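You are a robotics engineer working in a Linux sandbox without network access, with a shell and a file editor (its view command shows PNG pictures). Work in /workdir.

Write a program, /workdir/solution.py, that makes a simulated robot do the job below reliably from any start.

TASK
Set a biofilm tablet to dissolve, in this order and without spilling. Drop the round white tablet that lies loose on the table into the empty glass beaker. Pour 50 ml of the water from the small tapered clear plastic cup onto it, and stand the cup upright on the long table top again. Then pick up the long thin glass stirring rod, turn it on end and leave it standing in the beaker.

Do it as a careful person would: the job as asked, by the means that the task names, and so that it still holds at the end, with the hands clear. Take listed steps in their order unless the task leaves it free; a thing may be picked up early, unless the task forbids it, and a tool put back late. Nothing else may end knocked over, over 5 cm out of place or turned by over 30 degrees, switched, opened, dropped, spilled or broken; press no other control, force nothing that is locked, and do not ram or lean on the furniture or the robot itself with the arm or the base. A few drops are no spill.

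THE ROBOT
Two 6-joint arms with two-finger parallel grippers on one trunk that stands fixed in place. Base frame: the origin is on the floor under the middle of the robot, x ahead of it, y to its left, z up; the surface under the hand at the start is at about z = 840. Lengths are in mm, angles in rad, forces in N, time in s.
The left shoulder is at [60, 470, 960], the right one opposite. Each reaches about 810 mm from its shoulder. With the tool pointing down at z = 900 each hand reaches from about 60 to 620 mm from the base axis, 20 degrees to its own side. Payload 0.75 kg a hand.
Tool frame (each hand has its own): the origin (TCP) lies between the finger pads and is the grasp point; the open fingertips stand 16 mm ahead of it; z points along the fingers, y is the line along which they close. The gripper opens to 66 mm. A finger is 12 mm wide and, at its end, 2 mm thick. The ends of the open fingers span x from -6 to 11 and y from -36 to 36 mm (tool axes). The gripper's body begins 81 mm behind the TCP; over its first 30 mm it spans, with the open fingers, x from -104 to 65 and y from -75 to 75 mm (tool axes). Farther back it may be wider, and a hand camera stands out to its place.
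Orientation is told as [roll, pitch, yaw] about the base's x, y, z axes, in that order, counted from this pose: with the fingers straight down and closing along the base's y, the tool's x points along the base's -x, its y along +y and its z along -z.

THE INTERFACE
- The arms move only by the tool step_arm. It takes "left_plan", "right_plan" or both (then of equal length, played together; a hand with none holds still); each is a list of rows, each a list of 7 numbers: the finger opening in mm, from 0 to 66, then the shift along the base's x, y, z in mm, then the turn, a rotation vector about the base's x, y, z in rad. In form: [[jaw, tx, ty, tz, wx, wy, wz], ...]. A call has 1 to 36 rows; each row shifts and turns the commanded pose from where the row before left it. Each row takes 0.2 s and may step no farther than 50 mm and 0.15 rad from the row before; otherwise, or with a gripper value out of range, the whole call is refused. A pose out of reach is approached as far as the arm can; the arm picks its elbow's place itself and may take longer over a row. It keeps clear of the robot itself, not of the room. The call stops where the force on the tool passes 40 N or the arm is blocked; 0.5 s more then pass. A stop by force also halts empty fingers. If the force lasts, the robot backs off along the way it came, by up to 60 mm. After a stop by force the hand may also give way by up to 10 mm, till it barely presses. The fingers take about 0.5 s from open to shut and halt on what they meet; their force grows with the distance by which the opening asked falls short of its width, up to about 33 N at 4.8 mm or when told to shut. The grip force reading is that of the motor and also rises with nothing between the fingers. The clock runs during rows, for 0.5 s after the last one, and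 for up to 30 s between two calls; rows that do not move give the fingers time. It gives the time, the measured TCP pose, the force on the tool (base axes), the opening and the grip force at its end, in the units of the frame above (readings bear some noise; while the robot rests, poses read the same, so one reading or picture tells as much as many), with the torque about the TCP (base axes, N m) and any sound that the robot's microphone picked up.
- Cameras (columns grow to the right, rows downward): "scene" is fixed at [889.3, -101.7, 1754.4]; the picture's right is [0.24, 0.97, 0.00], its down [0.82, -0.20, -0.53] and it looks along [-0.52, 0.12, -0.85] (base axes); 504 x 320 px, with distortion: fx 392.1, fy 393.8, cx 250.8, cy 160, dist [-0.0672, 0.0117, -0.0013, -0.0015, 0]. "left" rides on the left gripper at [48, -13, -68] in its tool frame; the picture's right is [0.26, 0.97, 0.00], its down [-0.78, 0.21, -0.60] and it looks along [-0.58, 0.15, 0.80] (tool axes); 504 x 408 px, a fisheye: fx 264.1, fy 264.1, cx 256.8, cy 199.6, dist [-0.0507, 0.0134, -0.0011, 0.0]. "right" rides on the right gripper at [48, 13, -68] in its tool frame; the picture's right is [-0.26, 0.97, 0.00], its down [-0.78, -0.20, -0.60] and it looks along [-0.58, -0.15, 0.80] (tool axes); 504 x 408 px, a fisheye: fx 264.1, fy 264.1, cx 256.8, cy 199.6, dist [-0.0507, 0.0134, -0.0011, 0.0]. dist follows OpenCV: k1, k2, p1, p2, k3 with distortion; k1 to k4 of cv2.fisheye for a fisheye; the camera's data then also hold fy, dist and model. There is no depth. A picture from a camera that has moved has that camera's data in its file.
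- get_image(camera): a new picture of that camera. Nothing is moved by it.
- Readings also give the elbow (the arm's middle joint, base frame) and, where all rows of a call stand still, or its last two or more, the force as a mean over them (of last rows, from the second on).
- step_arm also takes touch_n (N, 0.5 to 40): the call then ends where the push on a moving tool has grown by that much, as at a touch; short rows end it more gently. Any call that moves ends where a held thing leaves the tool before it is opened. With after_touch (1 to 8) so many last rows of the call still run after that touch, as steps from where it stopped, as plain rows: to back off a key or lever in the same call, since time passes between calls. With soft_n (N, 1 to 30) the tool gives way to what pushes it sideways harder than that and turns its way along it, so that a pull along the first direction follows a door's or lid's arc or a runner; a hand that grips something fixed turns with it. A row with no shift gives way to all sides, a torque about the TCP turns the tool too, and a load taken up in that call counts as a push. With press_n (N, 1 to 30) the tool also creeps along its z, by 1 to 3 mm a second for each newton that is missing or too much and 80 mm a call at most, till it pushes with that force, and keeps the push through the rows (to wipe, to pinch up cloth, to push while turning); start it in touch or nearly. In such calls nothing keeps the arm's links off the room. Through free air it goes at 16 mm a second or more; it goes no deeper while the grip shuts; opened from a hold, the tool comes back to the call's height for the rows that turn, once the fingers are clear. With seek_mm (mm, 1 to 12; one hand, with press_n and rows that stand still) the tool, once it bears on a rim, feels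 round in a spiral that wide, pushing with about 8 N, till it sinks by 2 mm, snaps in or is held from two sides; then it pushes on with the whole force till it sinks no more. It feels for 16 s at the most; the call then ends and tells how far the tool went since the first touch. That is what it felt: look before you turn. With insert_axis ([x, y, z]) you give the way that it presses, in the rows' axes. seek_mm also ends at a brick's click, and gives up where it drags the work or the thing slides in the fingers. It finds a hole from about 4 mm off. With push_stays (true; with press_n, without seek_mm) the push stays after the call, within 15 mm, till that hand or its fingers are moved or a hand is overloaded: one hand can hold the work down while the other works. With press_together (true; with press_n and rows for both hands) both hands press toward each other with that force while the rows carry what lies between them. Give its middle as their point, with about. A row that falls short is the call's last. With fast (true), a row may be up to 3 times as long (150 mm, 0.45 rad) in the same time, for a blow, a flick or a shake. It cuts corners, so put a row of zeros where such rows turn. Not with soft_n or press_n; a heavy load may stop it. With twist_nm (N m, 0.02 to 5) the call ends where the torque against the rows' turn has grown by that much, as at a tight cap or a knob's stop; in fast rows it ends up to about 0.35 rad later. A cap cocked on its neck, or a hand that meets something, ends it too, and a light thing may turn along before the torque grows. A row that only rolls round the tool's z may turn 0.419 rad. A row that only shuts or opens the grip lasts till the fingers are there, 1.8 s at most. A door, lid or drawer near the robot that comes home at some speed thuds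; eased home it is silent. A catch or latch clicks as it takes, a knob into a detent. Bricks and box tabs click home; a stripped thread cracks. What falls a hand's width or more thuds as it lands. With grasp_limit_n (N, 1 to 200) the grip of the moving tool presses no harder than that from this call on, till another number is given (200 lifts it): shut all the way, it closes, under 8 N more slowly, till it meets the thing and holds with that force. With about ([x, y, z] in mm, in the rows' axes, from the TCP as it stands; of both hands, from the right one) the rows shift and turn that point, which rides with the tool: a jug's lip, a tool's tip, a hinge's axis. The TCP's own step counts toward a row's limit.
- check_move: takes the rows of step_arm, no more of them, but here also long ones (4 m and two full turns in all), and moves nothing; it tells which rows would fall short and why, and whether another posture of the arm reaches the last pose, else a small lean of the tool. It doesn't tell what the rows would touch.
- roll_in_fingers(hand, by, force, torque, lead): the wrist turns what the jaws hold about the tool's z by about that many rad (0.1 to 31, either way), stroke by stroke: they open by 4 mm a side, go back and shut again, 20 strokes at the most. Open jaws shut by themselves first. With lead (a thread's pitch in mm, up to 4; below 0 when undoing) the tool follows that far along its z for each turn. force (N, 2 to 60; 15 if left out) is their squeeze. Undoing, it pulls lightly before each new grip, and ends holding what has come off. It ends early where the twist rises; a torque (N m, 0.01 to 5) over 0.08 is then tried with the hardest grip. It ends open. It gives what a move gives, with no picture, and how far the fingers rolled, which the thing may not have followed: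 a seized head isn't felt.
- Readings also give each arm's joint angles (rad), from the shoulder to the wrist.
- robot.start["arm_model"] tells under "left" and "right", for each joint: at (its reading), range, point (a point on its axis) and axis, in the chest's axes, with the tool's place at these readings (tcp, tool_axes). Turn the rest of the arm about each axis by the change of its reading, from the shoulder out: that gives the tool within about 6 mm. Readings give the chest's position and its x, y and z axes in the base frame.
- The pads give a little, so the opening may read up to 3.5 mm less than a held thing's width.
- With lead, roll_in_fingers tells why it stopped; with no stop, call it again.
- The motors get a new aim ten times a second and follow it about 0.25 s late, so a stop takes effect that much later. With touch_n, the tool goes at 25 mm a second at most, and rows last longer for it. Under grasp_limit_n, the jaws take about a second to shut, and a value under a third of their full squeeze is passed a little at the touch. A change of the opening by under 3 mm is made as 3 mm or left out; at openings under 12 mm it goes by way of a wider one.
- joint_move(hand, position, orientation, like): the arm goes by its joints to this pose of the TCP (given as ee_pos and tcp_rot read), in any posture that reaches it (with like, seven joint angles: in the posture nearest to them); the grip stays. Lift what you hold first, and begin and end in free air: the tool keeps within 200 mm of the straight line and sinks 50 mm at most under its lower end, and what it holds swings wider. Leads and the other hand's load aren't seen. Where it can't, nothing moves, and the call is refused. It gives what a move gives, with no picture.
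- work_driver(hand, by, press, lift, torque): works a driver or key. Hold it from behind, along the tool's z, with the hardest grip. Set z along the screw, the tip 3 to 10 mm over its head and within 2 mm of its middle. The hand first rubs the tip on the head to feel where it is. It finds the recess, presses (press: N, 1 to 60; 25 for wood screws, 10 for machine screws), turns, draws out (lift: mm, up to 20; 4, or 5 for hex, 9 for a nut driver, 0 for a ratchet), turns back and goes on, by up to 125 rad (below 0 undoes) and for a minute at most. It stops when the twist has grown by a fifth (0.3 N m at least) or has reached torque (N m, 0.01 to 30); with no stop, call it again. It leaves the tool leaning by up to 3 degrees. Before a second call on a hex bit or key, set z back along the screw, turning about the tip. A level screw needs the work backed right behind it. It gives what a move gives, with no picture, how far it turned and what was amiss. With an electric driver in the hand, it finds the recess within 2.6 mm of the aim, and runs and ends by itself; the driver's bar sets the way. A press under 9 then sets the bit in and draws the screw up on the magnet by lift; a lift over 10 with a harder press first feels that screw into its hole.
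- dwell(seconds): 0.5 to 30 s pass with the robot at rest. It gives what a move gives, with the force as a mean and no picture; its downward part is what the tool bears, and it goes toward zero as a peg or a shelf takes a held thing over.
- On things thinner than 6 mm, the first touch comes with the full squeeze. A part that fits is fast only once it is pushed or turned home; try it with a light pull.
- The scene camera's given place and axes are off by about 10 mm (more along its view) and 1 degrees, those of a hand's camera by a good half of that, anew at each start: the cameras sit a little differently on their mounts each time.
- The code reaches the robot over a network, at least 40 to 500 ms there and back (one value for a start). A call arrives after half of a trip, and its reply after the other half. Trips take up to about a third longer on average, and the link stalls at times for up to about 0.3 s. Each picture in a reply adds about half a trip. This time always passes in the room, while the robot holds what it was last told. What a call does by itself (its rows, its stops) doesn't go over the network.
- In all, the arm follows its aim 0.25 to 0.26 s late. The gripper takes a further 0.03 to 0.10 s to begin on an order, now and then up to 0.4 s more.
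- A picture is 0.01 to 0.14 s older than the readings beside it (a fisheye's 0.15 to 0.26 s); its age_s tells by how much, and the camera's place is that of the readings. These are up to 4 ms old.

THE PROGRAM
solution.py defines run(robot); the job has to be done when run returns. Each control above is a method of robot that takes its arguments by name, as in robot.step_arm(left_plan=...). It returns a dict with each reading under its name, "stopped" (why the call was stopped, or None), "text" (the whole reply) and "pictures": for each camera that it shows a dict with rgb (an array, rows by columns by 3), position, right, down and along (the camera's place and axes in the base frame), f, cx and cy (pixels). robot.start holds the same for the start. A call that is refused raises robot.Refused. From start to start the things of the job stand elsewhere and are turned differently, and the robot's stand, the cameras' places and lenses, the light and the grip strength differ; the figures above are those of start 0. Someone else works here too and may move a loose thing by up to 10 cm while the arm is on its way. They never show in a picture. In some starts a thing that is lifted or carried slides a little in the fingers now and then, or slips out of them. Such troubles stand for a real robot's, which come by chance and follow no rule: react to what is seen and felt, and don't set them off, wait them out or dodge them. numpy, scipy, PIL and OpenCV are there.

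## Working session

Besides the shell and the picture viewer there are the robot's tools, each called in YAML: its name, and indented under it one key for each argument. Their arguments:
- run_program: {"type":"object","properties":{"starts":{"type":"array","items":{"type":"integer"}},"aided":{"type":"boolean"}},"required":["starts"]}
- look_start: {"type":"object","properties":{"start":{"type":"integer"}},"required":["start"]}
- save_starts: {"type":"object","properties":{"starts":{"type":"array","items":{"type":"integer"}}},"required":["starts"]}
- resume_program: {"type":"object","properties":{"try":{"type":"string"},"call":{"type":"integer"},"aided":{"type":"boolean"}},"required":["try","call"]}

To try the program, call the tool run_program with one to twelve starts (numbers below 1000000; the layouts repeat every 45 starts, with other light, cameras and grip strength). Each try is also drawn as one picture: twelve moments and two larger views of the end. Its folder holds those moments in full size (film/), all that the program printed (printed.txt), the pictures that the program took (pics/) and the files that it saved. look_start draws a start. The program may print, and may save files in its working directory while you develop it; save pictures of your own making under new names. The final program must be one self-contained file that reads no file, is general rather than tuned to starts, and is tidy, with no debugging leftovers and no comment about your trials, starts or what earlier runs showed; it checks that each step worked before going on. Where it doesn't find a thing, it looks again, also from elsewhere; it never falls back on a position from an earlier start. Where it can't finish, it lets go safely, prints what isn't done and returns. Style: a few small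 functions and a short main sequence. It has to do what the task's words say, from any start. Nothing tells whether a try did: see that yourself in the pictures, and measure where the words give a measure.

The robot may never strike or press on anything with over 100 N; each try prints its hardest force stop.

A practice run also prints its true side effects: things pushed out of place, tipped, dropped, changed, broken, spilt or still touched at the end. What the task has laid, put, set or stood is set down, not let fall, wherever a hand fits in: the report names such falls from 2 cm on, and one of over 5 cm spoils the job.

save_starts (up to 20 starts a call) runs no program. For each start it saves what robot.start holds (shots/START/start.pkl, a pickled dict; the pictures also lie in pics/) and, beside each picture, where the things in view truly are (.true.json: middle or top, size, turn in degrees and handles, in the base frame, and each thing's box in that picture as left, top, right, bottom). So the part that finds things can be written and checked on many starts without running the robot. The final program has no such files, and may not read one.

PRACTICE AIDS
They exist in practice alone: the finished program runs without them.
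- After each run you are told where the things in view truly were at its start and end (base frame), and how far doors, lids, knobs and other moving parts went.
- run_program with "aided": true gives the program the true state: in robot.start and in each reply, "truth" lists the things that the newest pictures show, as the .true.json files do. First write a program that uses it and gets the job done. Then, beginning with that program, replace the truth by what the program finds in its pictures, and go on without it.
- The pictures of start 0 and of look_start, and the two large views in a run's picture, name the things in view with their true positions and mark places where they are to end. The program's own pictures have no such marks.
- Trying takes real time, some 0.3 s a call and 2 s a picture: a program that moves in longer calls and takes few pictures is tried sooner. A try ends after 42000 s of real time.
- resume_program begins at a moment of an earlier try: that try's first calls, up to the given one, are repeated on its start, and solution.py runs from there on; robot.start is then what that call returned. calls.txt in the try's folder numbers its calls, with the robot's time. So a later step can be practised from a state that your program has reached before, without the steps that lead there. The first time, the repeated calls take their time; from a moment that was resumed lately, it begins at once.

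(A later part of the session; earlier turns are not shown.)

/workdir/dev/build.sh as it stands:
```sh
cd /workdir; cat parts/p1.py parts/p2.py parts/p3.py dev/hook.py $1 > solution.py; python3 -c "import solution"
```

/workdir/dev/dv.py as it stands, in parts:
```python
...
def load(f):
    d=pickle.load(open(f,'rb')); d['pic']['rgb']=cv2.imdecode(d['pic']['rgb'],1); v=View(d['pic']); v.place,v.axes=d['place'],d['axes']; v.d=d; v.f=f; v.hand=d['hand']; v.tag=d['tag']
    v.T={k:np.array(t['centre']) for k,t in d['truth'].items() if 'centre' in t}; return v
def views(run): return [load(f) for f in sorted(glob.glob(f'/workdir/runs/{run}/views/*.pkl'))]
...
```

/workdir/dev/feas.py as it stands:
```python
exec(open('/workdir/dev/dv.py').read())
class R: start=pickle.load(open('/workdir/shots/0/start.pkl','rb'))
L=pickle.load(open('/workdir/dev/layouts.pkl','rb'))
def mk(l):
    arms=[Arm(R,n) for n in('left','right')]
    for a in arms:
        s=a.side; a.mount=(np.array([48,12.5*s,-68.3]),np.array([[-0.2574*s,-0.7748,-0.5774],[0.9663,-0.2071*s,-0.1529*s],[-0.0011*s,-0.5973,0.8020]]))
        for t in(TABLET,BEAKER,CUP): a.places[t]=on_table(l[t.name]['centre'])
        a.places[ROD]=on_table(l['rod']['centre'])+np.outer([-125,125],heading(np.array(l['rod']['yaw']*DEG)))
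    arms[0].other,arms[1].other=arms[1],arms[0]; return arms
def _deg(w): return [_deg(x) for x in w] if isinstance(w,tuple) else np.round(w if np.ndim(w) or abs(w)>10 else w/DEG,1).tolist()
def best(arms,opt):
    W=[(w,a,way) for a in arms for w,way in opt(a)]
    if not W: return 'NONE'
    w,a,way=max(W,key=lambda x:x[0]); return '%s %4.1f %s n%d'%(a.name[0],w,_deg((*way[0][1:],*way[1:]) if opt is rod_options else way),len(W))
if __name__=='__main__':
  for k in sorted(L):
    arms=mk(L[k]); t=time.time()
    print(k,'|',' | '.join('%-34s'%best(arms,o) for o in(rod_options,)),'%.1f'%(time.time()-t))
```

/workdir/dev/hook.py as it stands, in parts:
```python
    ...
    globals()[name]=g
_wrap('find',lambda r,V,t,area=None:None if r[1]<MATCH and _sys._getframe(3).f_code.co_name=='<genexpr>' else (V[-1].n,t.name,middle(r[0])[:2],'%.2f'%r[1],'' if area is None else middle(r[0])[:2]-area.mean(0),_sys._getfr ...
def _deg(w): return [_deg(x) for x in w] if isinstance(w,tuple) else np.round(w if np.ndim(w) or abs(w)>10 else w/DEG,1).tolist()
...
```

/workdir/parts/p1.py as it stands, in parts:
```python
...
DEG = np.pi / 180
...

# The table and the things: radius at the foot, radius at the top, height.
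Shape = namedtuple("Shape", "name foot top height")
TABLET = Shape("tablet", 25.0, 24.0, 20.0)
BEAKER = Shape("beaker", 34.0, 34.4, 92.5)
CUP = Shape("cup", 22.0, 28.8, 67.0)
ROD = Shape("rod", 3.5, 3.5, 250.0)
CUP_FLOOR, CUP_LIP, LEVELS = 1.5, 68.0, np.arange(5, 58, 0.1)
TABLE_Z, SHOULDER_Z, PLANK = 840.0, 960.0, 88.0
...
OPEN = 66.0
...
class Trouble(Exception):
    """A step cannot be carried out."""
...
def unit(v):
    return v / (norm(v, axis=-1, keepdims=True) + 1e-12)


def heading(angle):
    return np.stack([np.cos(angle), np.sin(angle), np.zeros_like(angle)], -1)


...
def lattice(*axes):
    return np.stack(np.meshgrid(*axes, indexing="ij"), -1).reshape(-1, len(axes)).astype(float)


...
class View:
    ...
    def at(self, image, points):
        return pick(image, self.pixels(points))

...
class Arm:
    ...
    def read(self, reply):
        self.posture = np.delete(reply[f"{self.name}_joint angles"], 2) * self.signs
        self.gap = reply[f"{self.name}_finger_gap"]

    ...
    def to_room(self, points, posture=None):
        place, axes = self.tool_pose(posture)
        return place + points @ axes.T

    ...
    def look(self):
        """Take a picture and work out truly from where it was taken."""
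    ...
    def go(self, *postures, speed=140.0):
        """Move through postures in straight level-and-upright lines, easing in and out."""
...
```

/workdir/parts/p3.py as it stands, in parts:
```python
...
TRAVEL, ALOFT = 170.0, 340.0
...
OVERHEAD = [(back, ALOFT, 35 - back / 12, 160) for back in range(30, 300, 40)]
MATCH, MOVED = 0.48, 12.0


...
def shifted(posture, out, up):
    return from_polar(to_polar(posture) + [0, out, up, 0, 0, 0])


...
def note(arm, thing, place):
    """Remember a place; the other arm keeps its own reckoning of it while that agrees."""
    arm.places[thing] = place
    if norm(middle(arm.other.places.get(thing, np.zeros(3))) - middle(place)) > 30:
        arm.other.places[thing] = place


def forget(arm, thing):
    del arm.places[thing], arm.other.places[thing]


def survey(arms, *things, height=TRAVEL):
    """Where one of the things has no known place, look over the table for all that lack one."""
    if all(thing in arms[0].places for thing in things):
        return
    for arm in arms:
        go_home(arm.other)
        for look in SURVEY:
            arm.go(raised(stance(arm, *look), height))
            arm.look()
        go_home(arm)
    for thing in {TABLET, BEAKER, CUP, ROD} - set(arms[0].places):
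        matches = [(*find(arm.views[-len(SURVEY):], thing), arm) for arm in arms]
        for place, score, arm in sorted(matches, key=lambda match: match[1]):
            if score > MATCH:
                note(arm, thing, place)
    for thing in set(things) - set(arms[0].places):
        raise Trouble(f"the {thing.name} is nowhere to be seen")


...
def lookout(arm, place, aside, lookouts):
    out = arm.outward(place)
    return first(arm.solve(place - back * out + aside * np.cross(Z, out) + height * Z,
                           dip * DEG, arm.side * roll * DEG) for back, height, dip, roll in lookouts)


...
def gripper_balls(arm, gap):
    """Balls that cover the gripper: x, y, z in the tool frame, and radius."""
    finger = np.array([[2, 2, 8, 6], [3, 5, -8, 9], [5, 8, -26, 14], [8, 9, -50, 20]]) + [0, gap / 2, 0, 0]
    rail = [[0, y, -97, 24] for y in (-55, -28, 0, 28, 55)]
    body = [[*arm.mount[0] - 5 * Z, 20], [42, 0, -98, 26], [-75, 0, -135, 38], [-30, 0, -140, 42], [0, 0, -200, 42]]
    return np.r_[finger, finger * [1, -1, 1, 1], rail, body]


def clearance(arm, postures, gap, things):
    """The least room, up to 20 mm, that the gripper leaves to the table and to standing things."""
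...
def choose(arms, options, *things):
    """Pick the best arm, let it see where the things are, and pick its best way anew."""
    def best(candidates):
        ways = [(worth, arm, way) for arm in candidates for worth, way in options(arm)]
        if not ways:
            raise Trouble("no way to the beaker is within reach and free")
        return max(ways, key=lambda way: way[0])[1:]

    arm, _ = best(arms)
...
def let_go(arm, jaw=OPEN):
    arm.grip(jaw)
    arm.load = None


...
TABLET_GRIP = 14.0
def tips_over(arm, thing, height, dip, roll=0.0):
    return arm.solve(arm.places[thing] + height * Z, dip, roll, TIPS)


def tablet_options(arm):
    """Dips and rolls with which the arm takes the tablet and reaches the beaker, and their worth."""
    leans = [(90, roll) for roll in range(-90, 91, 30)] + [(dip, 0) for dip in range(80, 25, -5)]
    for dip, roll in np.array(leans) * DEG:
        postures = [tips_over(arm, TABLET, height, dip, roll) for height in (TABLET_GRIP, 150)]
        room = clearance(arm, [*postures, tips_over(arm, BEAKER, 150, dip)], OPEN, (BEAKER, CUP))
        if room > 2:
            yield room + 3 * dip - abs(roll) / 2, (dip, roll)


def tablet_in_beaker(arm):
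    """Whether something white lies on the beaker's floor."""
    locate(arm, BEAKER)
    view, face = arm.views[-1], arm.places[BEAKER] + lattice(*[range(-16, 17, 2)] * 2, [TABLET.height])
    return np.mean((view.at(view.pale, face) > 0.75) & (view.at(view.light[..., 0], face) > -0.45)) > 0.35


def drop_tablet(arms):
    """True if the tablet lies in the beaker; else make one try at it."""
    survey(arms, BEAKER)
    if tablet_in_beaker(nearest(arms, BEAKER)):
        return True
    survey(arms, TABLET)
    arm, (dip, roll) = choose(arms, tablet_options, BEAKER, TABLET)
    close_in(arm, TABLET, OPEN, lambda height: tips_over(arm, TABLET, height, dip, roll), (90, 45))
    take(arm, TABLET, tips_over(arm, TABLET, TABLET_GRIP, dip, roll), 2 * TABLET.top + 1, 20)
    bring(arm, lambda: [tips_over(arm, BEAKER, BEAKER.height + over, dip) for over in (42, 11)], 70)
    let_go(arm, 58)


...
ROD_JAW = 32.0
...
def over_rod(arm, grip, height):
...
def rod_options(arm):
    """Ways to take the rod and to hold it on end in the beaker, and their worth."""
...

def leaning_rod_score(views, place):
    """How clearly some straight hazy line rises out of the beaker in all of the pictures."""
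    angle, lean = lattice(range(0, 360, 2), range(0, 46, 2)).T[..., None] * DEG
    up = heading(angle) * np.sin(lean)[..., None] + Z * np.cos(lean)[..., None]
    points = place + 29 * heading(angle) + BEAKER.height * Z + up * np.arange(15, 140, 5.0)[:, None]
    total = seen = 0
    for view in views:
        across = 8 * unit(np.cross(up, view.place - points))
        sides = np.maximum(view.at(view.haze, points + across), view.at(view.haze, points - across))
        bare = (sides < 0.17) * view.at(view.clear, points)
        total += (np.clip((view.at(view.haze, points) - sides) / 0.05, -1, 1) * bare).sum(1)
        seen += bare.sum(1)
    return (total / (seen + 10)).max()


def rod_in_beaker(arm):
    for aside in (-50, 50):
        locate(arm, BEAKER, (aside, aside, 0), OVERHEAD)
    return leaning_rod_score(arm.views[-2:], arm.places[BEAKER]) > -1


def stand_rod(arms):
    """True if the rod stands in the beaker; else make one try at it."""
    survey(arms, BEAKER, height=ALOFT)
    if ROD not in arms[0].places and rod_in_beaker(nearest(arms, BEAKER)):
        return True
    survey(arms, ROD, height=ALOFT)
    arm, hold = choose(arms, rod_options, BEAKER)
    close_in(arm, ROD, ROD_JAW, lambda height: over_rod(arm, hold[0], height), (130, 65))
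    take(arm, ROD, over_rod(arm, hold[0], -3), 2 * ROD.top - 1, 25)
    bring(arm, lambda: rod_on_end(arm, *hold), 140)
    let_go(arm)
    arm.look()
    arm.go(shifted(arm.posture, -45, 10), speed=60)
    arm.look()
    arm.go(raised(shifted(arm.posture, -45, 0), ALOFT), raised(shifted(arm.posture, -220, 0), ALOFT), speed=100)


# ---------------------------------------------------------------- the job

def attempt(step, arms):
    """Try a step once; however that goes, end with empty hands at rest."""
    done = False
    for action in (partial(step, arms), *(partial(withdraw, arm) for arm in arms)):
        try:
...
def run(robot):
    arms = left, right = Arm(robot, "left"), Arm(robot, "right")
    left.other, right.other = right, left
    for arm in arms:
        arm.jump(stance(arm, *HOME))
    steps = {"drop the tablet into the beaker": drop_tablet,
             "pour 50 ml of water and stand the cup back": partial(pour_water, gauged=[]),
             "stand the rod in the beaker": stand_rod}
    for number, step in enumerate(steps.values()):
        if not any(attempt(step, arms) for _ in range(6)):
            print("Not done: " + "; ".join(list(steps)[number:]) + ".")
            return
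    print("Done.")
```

```bash
cd /workdir; nproc; python3 - <<'E'
import re
p=open('parts/p1.py').read()
p=p.replace('''# The table and the things: radius at the foot, radius at the top, height.
Shape = namedtuple("Shape", "name foot top height")
TABLET = Shape("tablet", 25.0, 24.0, 20.0)
BEAKER = Shape("beaker", 34.0, 34.4, 92.5)
CUP = Shape("cup", 22.0, 28.8, 67.0)
ROD = Shape("rod", 3.5, 3.5, 250.0)
''','''# The things: radius at the foot and at the top, height, and the score that a sure match needs.
Shape = namedtuple("Shape", "name foot top height match")
TABLET = Shape("tablet", 25.0, 24.0, 20.0, 0.55)
BEAKER = Shape("beaker", 34.0, 34.4, 92.5, 0.45)
CUP = Shape("cup", 22.0, 28.8, 67.0, 0.48)
ROD = Shape("rod", 3.5, 3.5, 250.0, 0.7)
''')
open('parts/p1.py','w').write(p)
p=open('parts/p3.py').read()
p=p.replace("MATCH, MOVED = 0.48, 12.0\n","MOVED = 12.0\n")
p=p.replace("            if score > MATCH:\n                note(arm, thing, place)\n    for thing in set(things)","            if score > thing.match:\n                note(arm, thing, place)\n    for thing in set(things)")
p=p.replace('''    if score > MATCH:
        note(arm, thing, place)
    return off if score > MATCH or (score > MATCH / 2 and off < MOVED) else np.inf
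''','''    if score < thing.match * (0.55 if off < MOVED else 1):
        return np.inf
    note(arm, thing, place)
    return off
''')
a=p.index("def tablet_options(arm):"); b=p.index("def tablet_in_beaker")
p=p[:a]+'''def over_beaker(arm, dip):
    """Postures with the held tablet above the beaker and at its rim."""
    return [tips_over(arm, BEAKER, BEAKER.height + over, dip) for over in (42, 11)]


def tablet_options(arm):
    """Dip and roll with which the arm takes the tablet, the dip at the beaker, and their worth."""
    steepest = next((dip for dip in range(90, 10, -5)
                     if clearance(arm, over_beaker(arm, dip * DEG), OPEN, [CUP]) > 2), -90) * DEG
    leans = [(90, roll) for roll in range(-90, 91, 15)] + [(dip, 0) for dip in range(85, 20, -5)]
    for dip, roll in np.array(leans) * DEG:
        postures = [tips_over(arm, TABLET, height, dip, roll) for height in (TABLET_GRIP, 50, TRAVEL)]
        room, slant = clearance(arm, postures, OPEN, (BEAKER, CUP)), max(dip - steepest, 0)
        if room > 2 and slant < 47 * DEG:
            yield room + 3 * dip - abs(roll) / 2 - 25 * slant, (dip, roll, dip - slant)


'''+p[b:]
p=p.replace('''    arm, (dip, roll) = choose(arms, tablet_options, BEAKER, TABLET)''','''    arm, (dip, roll, drop_dip) = choose(arms, tablet_options, BEAKER, TABLET)''')
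p=p.replace('''lambda: [tips_over(arm, BEAKER, BEAKER.height + over, dip) for over in (42, 11)], 70)''','''lambda: over_beaker(arm, drop_dip), 70)''')
a=p.index("def leaning_rod_score"); b=p.index("def stand_rod")
p=p[:a]+'''def leaning_rod_score(views, place):
    """How clearly some straight hazy line rises out of the beaker in all of the pictures."""
    angle, lean, skew = lattice(range(0, 360, 3), range(0, 46, 3), range(-18, 19, 6)).T[..., None] * DEG
    up = heading(angle + skew) * np.sin(lean)[..., None] + Z * np.cos(lean)[..., None]
    points = place + 29 * heading(angle) + BEAKER.height * Z + up * np.arange(15, 140, 6.0)[:, None]
    total = seen = 0
    for view in views:
        across = 8 * unit(np.cross(up, view.place - points))
        sides = np.maximum(view.at(view.haze, points + across), view.at(view.haze, points - across))
        bare = (sides < 0.17) * view.at(view.clear, points)
        total += (np.clip((view.at(view.haze, points) - sides) / 0.05, -1, 1) * bare).sum(1)
        seen += bare.sum(1)
    return (total / (seen + 10)).max()


def rod_in_beaker(arm):
    """Whether the rod is seen to stand in the beaker, from high above it."""
    for aside in (-50, 50):
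        arm.go(lookout(arm, arm.places[BEAKER], aside, OVERHEAD))
        arm.look()
    return leaning_rod_score(arm.views[-2:], arm.places[BEAKER]) > 0.52


'''+p[b:]
p=p.replace('''    let_go(arm)
    arm.look()
    arm.go(shifted(arm.posture, -45, 10), speed=60)
    arm.look()
''','''    let_go(arm)
    arm.go(shifted(arm.posture, -45, 10), speed=60)
''')
open('parts/p3.py','w').write(p)
h=open('dev/hook.py').read().replace("r[1]<MATCH","r[1]<t.match"); open('dev/hook.py','w').write(h)
E
cat > dev/mc.py <<'E'
import os; os.environ['OMP_NUM_THREADS']=os.environ['OPENBLAS_NUM_THREADS']='1'
__name0=__name__; __name__='x'; exec(open('/workdir/dev/feas.py').read()); __name__=__name0
import copy
from multiprocessing import Pool
RAD=dict(tablet=25,beaker=38,cup=30,rod=3.5,cell=14)
def pts(l,n):
    c=np.array(l[n]['centre'][:2],float)
    if n=='rod': return c+np.linspace(-125,125,26)[:,None]*heading(np.array(l[n]['yaw']*DEG))[:2]
    return c[None]
def moved(k,seed,n):
    rng=np.random.default_rng(seed)
    while True:
        l=copy.deepcopy(L[k]); d=rng.uniform(40,100)*heading(np.array(rng.uniform(0,7)))
        l[n]['centre']=np.array(l[n]['centre'])+d; P=pts(l,n)
        if P[:,0].min()-RAD[n]<245 or P[:,0].max()+RAD[n]>690: continue
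        if all(norm(P[:,None]-pts(l,m),axis=-1).min()>RAD[n]+RAD[m]+15 for m in RAD if m!=n and m in l): return l
def anyway(arms,o): return any(True for a in arms for w in o(a))
def job(a):
    k,seed,n=a; l=moved(k,seed,n) if n else L[k]; arms=mk(l)
    bad=[o.__name__[:-8] for o in(tablet_options,pour_options,rod_options) if (n in('beaker','cup',None) or o.__name__.startswith(n)) and not anyway(arms,o)]
    return a,bad,{m:np.round(l[m]['centre'][:2]).astype(int).tolist() for m in('tablet','beaker','cup','rod')}
if __name__=='__main__':
    J=[(k,0,None) for k in L]+[(k,k*100+s,n) for k in L for n in('tablet','beaker','cup','rod') for s in range(int(sys.argv[1]))]
    t=time.time()
    with Pool(os.cpu_count()) as p: Rr=p.map(job,J,1)
    from collections import Counter
    print(len(J),Counter((a[2],b) for a,bad,_ in Rr for b in bad),time.time()-t)
    for a,bad,P in Rr:
        if bad: print(a,bad,*['%s%s'%(m[0],tuple(v)) for m,v in P.items()])
E
python3 dev/mc.py 2
```

```text
2
405 Counter({('beaker', 'pour'): 6, ('cup', 'pour'): 5, ('beaker', 'rod'): 2, ('tablet', 'tablet'): 2, (None, 'pour'): 1, ('beaker', 'tablet'): 1, ('rod', 'rod'): 1}) 49.996476888656616
(44, 0, None) ['pour'] t(340, 101) b(593, -138) c(594, 219) r(403, -265)
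(0, 0, 'beaker') ['rod'] t(407, 48) b(544, 213) c(483, 304) r(374, -256)
(0, 1, 'beaker') ['rod'] t(407, 48) b(634, 165) c(483, 304) r(374, -256)
(2, 200, 'beaker') ['pour'] t(287, 109) b(549, -129) c(442, 266) r(356, -146)
(6, 601, 'beaker') ['pour'] t(401, 38) b(559, -149) c(585, 131) r(459, -391)
(8, 800, 'tablet') ['tablet'] t(541, -23) b(559, -109) c(461, 64) r(345, -227)
(21, 2100, 'cup') ['pour'] t(331, 66) b(513, 7) c(568, 72) r(374, -153)
(23, 2301, 'tablet') ['tablet'] t(542, 151) b(528, 36) c(568, 235) r(347, -112)
(30, 3001, 'beaker') ['tablet', 'pour'] t(410, 284) b(643, -73) c(605, 365) r(399, 43)
(38, 3801, 'cup') ['pour'] t(289, -46) b(503, -167) c(633, 74) r(530, -333)
(40, 4000, 'cup') ['pour'] t(320, 103) b(566, -120) c(526, -21) r(534, -268)
(42, 4200, 'beaker') ['pour'] t(362, 313) b(512, 177) c(582, 253) r(497, 51)
(42, 4201, 'rod') ['rod'] t(362, 313) b(468, 118) c(582, 253) r(542, 57)
(44, 4400, 'beaker') ['pour'] t(340, 101) b(651, -75) c(594, 219) r(403, -265)
(44, 4401, 'beaker') ['pour'] t(340, 101) b(529, -142) c(594, 219) r(403, -265)
(44, 4400, 'cup') ['pour'] t(340, 101) b(593, -138) c(652, 282) r(403, -265)
(44, 4401, 'cup') ['pour'] t(340, 101) b(593, -138) c(530, 215) r(403, -265)
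```

```bash
cd /workdir; cat > dev/t3.py <<'E'
__name0=__name__; __name__='x'; exec(open('/workdir/dev/feas.py').read()); __name__=__name0
import json
for k in sorted(L):
    arms=mk(L[k])
    W=[(w,a,way) for a in arms for w,way in rod_options(a)]
    w,a,way=max(W,key=lambda x:x[0]); b=gripper_balls(a,ROD_JAW); C=a.to_room(b[:,:3],over_rod(a,way[0],-3))
    low=(C[:,2]-b[:,3]-TABLE_Z)[b[:,2]<-60].min()
    cells=[t['centre'] for f in glob.glob(f'/workdir/shots/{k}/pics/*.true.json') for t in json.load(open(f))['things'] if 'cell' in t['name']]
    d=min([ (np.hypot(np.maximum(norm(C[:,:2]-c[:2],axis=1)-14,0),np.maximum(C[:,2]-904,0))-b[:,3]).min() for c in cells] or [999])
    print(k,a.name[0],'%.0f'%w,_deg((*way[0][1:],*way[1:])),'low %.0f cell %.0f n%d'%(low,d,len(set(map(tuple,cells)))),'| T',best(arms,tablet_options),'| P',best(arms,pour_options))
E
python3 dev/t3.py
```

```text
0 r 15 [185, 12.0, 0.0, 4.0, 172.0] low 56 cell 169 n1 | T l 23.7 [70.0, 0.0, 70.0] n11 | P l 10.0 [40.0, 40.0] n6
1 r 16 [185, 12.0, 0.0, 12.0, 172.0] low 56 cell 106 n2 | T l 23.4 [65.0, 0.0, 65.0] n22 | P l 10.0 [40.0, 40.0] n6
2 r 16 [185, 12.0, 0.0, 12.0, 172.0] low 56 cell 999 n0 | T r 23.1 [60.0, 0.0, 60.0] n18 | P l  9.0 [35.0, 35.0] n4
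3 r 17 [185, 12.0, 0.0, 12.0, 172.0] low 56 cell 79 n3 | T l 23.7 [70.0, 0.0, 70.0] n35 | P l 10.0 [40.0, 40.0] n6
4 r 17 [185, 12.0, 0.0, 12.0, 172.0] low 56 cell 213 n1 | T l 22.6 [50.0, 0.0, 50.0] n26 | P l 10.0 [40.0, 40.0] n5
5 r 15 [185, 0.0, 0.0, 0.0, 172.0] low 66 cell 148 n1 | T l 24.7 [90.0, 0.0, 90.0] n29 | P l 10.0 [40.0, 40.0] n6
6 r 17 [185, 12.0, 0.0, 12.0, 172.0] low 56 cell 999 n0 | T r 22.9 [55.0, 0.0, 55.0] n15 | P l  5.0 [26.0, 14.0] n1
7 r 16 [185, 12.0, 0.0, 12.0, 172.0] low 56 cell 67 n1 | T r 22.9 [55.0, 0.0, 55.0] n32 | P l  9.0 [35.0, 35.0] n6
8 r 16 [185, 12.0, 0.0, 12.0, 172.0] low 56 cell 133 n1 | T r 22.6 [50.0, 0.0, 50.0] n7 | P r 10.0 [40.0, 40.0] n7
9 r 17 [185, 12.0, 0.0, 12.0, 172.0] low 56 cell 999 n0 | T l 23.4 [65.0, 0.0, 65.0] n21 | P l 10.0 [40.0, 40.0] n6
10 r 17 [185, 12.0, 0.0, 12.0, 172.0] low 56 cell 135 n2 | T r 23.9 [75.0, 0.0, 75.0] n24 | P r 10.0 [40.0, 40.0] n6
11 r 17 [185, 12.0, 0.0, 12.0, 172.0] low 56 cell 999 n0 | T r 22.9 [55.0, 0.0, 55.0] n21 | P l  6.0 [26.0, 26.0] n2
12 r 16 [185, 12.0, 0.0, 12.0, 172.0] low 56 cell 999 n0 | T r 23.7 [70.0, 0.0, 70.0] n33 | P r 10.0 [40.0, 40.0] n9
13 r 17 [185, 12.0, 0.0, 12.0, 172.0] low 56 cell 230 n1 | T l 21.0 [45.0, 0.0, 45.0] n17 | P l  9.0 [35.0, 35.0] n4
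14 r 17 [185, 12.0, 0.0, 12.0, 172.0] low 56 cell 999 n0 | T l 24.7 [90.0, 0.0, 90.0] n22 | P l 10.0 [40.0, 40.0] n6
15 r 16 [185, 12.0, 0.0, 12.0, 172.0] low 56 cell 27 n2 | T r 23.4 [65.0, 0.0, 65.0] n31 | P l  9.0 [35.0, 35.0] n4
16 r 16 [185, 12.0, 0.0, 12.0, 172.0] low 56 cell 166 n1 | T l 23.9 [75.0, 0.0, 75.0] n25 | P l 10.0 [40.0, 40.0] n6
17 r 16 [185, 12.0, 0.0, 12.0, 172.0] low 56 cell 999 n0 | T l 22.6 [50.0, 0.0, 50.0] n32 | P l 10.0 [40.0, 40.0] n5
18 r 17 [185, 12.0, 0.0, 12.0, 172.0] low 56 cell 999 n0 | T r 23.4 [65.0, 0.0, 65.0] n31 | P r 10.0 [40.0, 40.0] n10
19 r 17 [185, 12.0, 0.0, 12.0, 172.0] low 56 cell 68 n2 | T r 23.1 [60.0, 0.0, 60.0] n16 | P l  7.0 [30.0, 30.0] n3
20 r 17 [185, 12.0, 0.0, 12.0, 172.0] low 56 cell 145 n2 | T l 23.7 [70.0, 0.0, 70.0] n25 | P l 10.0 [40.0, 40.0] n9
21 r 17 [185, 12.0, 0.0, 12.0, 172.0] low 56 cell 104 n3 | T l 23.1 [60.0, 0.0, 60.0] n32 | P l 10.0 [40.0, 40.0] n6
22 r 16 [185, 12.0, 0.0, 12.0, 172.0] low 56 cell 999 n0 | T r 22.6 [50.0, 0.0, 50.0] n13 | P l  5.0 [26.0, 14.0] n1
23 r 17 [185, 12.0, 0.0, 12.0, 172.0] low 56 cell 184 n2 | T l 23.4 [65.0, 0.0, 65.0] n24 | P l 10.0 [40.0, 40.0] n6
24 r 17 [185, 12.0, 0.0, 12.0, 172.0] low 56 cell 999 n0 | T l 23.9 [75.0, 0.0, 75.0] n30 | P l 10.0 [40.0, 40.0] n6
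25 l 15 [185, 25.0, 0.0, 25.0, -172.0] low 40 cell 243 n2 | T l 24.5 [85.0, 0.0, 85.0] n24 | P l 10.0 [40.0, 40.0] n6
26 r 17 [185, 12.0, 0.0, 12.0, 172.0] low 56 cell 83 n1 | T r 24.7 [90.0, 0.0, 90.0] n29 | P l 10.0 [40.0, 40.0] n5
27 r 17 [185, 12.0, 0.0, 12.0, 172.0] low 56 cell 62 n1 | T l 18.8 [45.0, 0.0, 40.0] n11 | P l  7.0 [30.0, 30.0] n3
28 r 16 [185, 12.0, 0.0, 12.0, 172.0] low 56 cell 121 n3 | T l 23.7 [70.0, 0.0, 70.0] n28 | P l 10.0 [40.0, 40.0] n6
29 r 17 [185, 12.0, 0.0, 12.0, 172.0] low 56 cell 999 n0 | T r 24.7 [90.0, 0.0, 90.0] n24 | P r 10.0 [40.0, 40.0] n6
30 r 17 [185, 12.0, 0.0, 12.0, 172.0] low 56 cell 200 n2 | T l 18.8 [45.0, 0.0, 40.0] n11 | P l  7.0 [30.0, 30.0] n3
31 r 17 [185, 12.0, 0.0, 12.0, 172.0] low 56 cell 999 n0 | T r 21.0 [45.0, 0.0, 45.0] n14 | P l  7.0 [30.0, 30.0] n3
32 l 17 [185, 12.0, 0.0, 12.0, -172.0] low 56 cell 999 n0 | T l 24.2 [80.0, 0.0, 80.0] n22 | P l 10.0 [40.0, 40.0] n6
33 r 17 [185, 12.0, 0.0, 12.0, 172.0] low 56 cell 999 n0 | T l 23.1 [60.0, 0.0, 60.0] n16 | P l 10.0 [40.0, 40.0] n6
34 r 16 [185, 12.0, 0.0, 12.0, 172.0] low 56 cell 100 n3 | T r 22.9 [55.0, 0.0, 55.0] n20 | P r 10.0 [40.0, 40.0] n10
35 r 17 [185, 12.0, 0.0, 12.0, 172.0] low 56 cell 210 n1 | T r 22.6 [50.0, 0.0, 50.0] n11 | P r 10.0 [40.0, 40.0] n7
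36 r 16 [185, 12.0, 0.0, 12.0, 172.0] low 56 cell 79 n3 | T r 24.6 [90.0, 15.0, 90.0] n21 | P r 10.0 [40.0, 40.0] n8
37 r 15 [185, 0.0, 0.0, 0.0, 172.0] low 66 cell 214 n3 | T l 24.2 [80.0, 0.0, 80.0] n22 | P l 10.0 [40.0, 40.0] n6
38 r 16 [185, 12.0, 0.0, 12.0, 172.0] low 56 cell 114 n2 | T r 24.7 [90.0, 0.0, 90.0] n31 | P r 10.0 [40.0, 40.0] n6
39 r 17 [185, 12.0, 0.0, 12.0, 172.0] low 56 cell 25 n1 | T l 24.2 [80.0, 0.0, 80.0] n24 | P l 10.0 [40.0, 40.0] n6
40 r 17 [185, 12.0, 0.0, 12.0, 172.0] low 56 cell 999 n0 | T r 23.1 [60.0, 0.0, 60.0] n13 | P r 10.0 [40.0, 40.0] n6
41 r 17 [185, 12.0, 0.0, 12.0, 172.0] low 56 cell 999 n0 | T l 24.5 [85.0, 0.0, 85.0] n20 | P l 10.0 [40.0, 40.0] n6
42 l 5 [185, 25.0, 0.0, 25.0, -172.0] low 41 cell 200 n3 | T l 24.7 [90.0, 0.0, 90.0] n24 | P l 10.0 [40.0, 40.0] n6
43 r 8 [185, 0.0, 15.0, 0.0, 172.0] low 66 cell 999 n0 | T l 23.7 [70.0, 0.0, 70.0] n34 | P l 10.0 [40.0, 40.0] n6
44 r 17 [185, 12.0, 0.0, 12.0, 172.0] low 56 cell 160 n1 | T r 23.1 [60.0, 0.0, 60.0] n6 | P NONE
```

```bash
cd /workdir; python3 - <<'E'
p=open('parts/p3.py').read()
p=p.replace('''        if not ways:
            raise Trouble("no way to the beaker is within reach and free")
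''','''        if not ways:
            forget(arms[0], BEAKER)
            raise Trouble("no way to the beaker is within reach and free")
''')
p=p.replace("for _ in range(6)):\n            print(\"Not done","for _ in range(ATTEMPTS)):\n            print(\"Not done")
p=p.replace('''# ---------------------------------------------------------------- the job

''','''# ---------------------------------------------------------------- the job

ATTEMPTS = 10


''')
open('parts/p3.py','w').write(p)
E
sh dev/build.sh dev/none.py
```

```text
(no output)
```

run_program:
  starts: [44,6,8,0]

```text
start 44: the program ran to its end; ended at 706 s after 274 calls; force stops 0; side effects: none; picture: runs/027_start44/film.png
truly, at the start (base frame, mm): pool tablet middle [340.0, 101.0, 850.0], turned -166.0 degrees; lab beaker middle [593.0, -138.0, 887.0], turned 47.0 degrees; dosing cup middle [594.0, 219.0, 874.0], turned -5.0 degrees; patio table top [590.0, -300.0, 840.0], turned -90.0 degrees; stirring rod middle [403.0, -265.0, 843.0], turned 60.0 degrees; sample cell middle [604.0, -380.0, 872.0], turned -90.0 degrees
truly, at the end (base frame, mm): lab beaker middle [595.0, -138.0, 887.0], turned 47.0 degrees; dosing cup middle [397.0, -27.0, 874.0], turned -61.0 degrees; patio table top [590.0, -300.0, 840.0], turned -90.0 degrees; stirring rod middle [552.0, -138.0, 959.0], turned 1.0 degrees; grout brush middle [314.0, -709.0, 848.0], turned -90.0 degrees; sample cell middle [604.0, -380.0, 872.0], turned -90.0 degrees; sample cell middle [616.0, -418.0, 872.0], turned -90.0 degrees; sample cell middle [628.0, -456.0, 872.0], turned -90.0 degrees
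truly, parts that move: power key slides from 0 (shut) to 2 (open) mm: -0 at the start, -0 to -0 on the way, -0 at the end
Trouble: the right arm stopped: stopped in row 7 (right hand): the held thing left the tool; the commanded pose is now the measured one.
Trouble: the left arm stopped: out of reach.
Poured 47 ml.
Trouble: the right arm stopped: stopped in row 12 (right hand): the held thing left the tool; the commanded pose is now the measured one.
Done.

start 6: the program ran to its end; ended at 786 s after 325 calls; force stops 10, the hardest at 40 N; side effects: tablet is still touched; picture: runs/027_start6/film.png
truly, at the start (base frame, mm): pool tablet middle [401.0, 38.0, 850.0], turned -135.0 degrees; lab beaker middle [604.0, -68.0, 887.0], turned -34.0 degrees; dosing cup middle [585.0, 131.0, 874.0], turned 34.0 degrees; patio table top [590.0, -350.0, 840.0], turned -90.0 degrees; stirring rod middle [459.0, -391.0, 843.0], turned -19.0 degrees; cleaning cloth middle [703.0, 433.0, 843.0], its own corners [[610.0, 530.0, 843.0], [604.0, 346.0, 843.0], [790.0, 339.0, 843.0], [795.0, 523.0, 843.0]], 100% lying open
truly, at the end (base frame, mm): pool tablet middle [497.0, 37.0, 986.0], turned -145.0 degrees; lab beaker middle [604.0, -68.0, 887.0], turned -34.0 degrees; dosing cup middle [585.0, 131.0, 874.0], turned 34.0 degrees; patio table top [590.0, -350.0, 840.0], turned -90.0 degrees; stirring rod middle [459.0, -391.0, 843.0], turned -19.0 degrees; vinyl sample middle [750.0, 90.0, 849.0], turned -87.0 degrees; concrete sample middle [750.0, -130.0, 852.0], turned -92.0 degrees; dipping dish middle [740.0, 260.0, 855.0], turned -90.0 degrees
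Trouble: things are not where they were around the tablet.
Trouble: the right arm stopped: stopped in row 4 (right hand): the force on the tool passed its limit at 40 N (the readings are from after the stop); the commanded pose is now the measured one.
Trouble: the right arm stopped: stopped in row 7 (right hand): the force on the tool passed its limit at 40 N (the readings are from after the stop); the commanded pose is now the measured one.
Trouble: the tablet is nowhere to be seen.
Trouble: the right arm stopped: stopped in row 3 (right hand): the force on the tool passed its limit at 40 N (the readings are from after the stop); the commanded pose is now the measured one.
Trouble: the tablet is nowhere to be seen.
Trouble: the right arm stopped: stopped in row 3 (right hand): the force on the tool passed its limit at 40 N (the readings are from after the stop); the commanded pose is now the measured one.
Trouble: the tablet is nowhere to be seen.
Trouble: the right arm stopped: stopped in row 4 (right hand): the force on the tool passed its limit at 40 N (the readings are from after the stop); the commanded pose is now the measured one.
Trouble: the right arm stopped: stopped in row 6 (right hand): the force on the tool passed its limit at 40 N (the readings are from after the stop); the commanded pose is now the measured one.
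Trouble: the tablet is nowhere to be seen.
Trouble: the right arm stopped: stopped in row 1 (right hand): the force on the tool passed its limit at 40 N (the readings are from after the stop); the commanded pose is now the measured one.
Trouble: the tablet is nowhere to be seen.
Trouble: the right arm stopped: stopped in row 4 (right hand): the force on the tool passed its limit at 40 N (the readings are from after the stop); the commanded pose is now the measured one.
Trouble: the right arm stopped: stopped in row 7 (right hand): the force on the tool passed its limit at 40 N (the readings are from after the stop); the commanded pose is now the measured one.
Trouble: the tablet is nowhere to be seen.
Trouble: the right arm stopped: stopped in row 3 (right hand): the force on the tool passed its limit at 40 N (the readings are from after the stop); the commanded pose is now the measured one.
Not done: drop the tablet into the beaker; pour 50 ml of water and stand the cup back; stand the rod in the beaker.

start 8: the program ran to its end; ended at 395 s after 143 calls; force stops 0; side effects: none; picture: runs/027_start8/film.png
truly, at the start (base frame, mm): pool tablet middle [481.0, -28.0, 850.0], turned -92.0 degrees; lab beaker middle [559.0, -109.0, 887.0], turned -83.0 degrees; dosing cup middle [461.0, 64.0, 874.0], turned 51.0 degrees; patio table top [590.0, -300.0, 840.0], turned -90.0 degrees; stirring rod middle [345.0, -227.0, 843.0], turned -47.0 degrees; cleaning cloth middle [703.0, 483.0, 843.0], its own corners [[610.0, 580.0, 843.0], [605.0, 396.0, 843.0], [790.0, 389.0, 843.0], [796.0, 573.0, 843.0]], 100% lying open; sample cell middle [550.0, -428.0, 872.0], turned -90.0 degrees
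truly, at the end (base frame, mm): pool tablet middle [564.0, -108.0, 854.0], turned -97.0 degrees; lab beaker middle [560.0, -109.0, 887.0], turned -83.0 degrees; dosing cup middle [461.0, 64.0, 874.0], turned 50.0 degrees; patio table top [590.0, -300.0, 840.0], turned -90.0 degrees; stirring rod middle [532.0, -72.0, 960.0], turned 126.0 degrees; sample cell middle [550.0, -428.0, 872.0], turned -90.0 degrees; sample cell middle [562.0, -466.0, 872.0], turned -90.0 degrees; sample cell middle [574.0, -504.0, 872.0], turned -90.0 degrees; grout brush middle [314.0, -709.0, 848.0], turned -90.0 degrees
truly, parts that move: power key slides from 0 (shut) to 2 (open) mm: -0 at the start, -0 to -0 on the way, -0 at the end
Poured 51 ml.
Done.

start 0: the program ran to its end; ended at 413 s after 152 calls; force stops 0; side effects: none; picture: runs/027_start0/film.png
truly, at the start (base frame, mm): pool tablet middle [407.0, 48.0, 850.0], turned -115.0 degrees; lab beaker middle [568.0, 139.0, 887.0], turned 52.0 degrees; dosing cup middle [483.0, 304.0, 874.0], turned -11.0 degrees; patio table top [590.0, -350.0, 840.0], turned -90.0 degrees; stirring rod middle [374.0, -256.0, 843.0], turned 114.0 degrees; sample cell middle [550.0, -324.0, 872.0], turned -90.0 degrees
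truly, at the end (base frame, mm): lab beaker middle [570.0, 131.0, 887.0], turned 51.0 degrees; dosing cup middle [484.0, 303.0, 874.0], turned -11.0 degrees; patio table top [590.0, -350.0, 840.0], turned -90.0 degrees; stirring rod middle [526.0, 112.0, 961.0], turned -159.0 degrees; sample cell middle [562.0, -362.0, 872.0], turned -90.0 degrees; sample cell middle [574.0, -400.0, 872.0], turned -90.0 degrees; sample cell middle [550.0, -324.0, 872.0], turned -90.0 degrees; grout brush middle [314.0, -759.0, 848.0], turned -90.0 degrees
Trouble: things are not where they were around the tablet.
Poured 50 ml.
Done.
```

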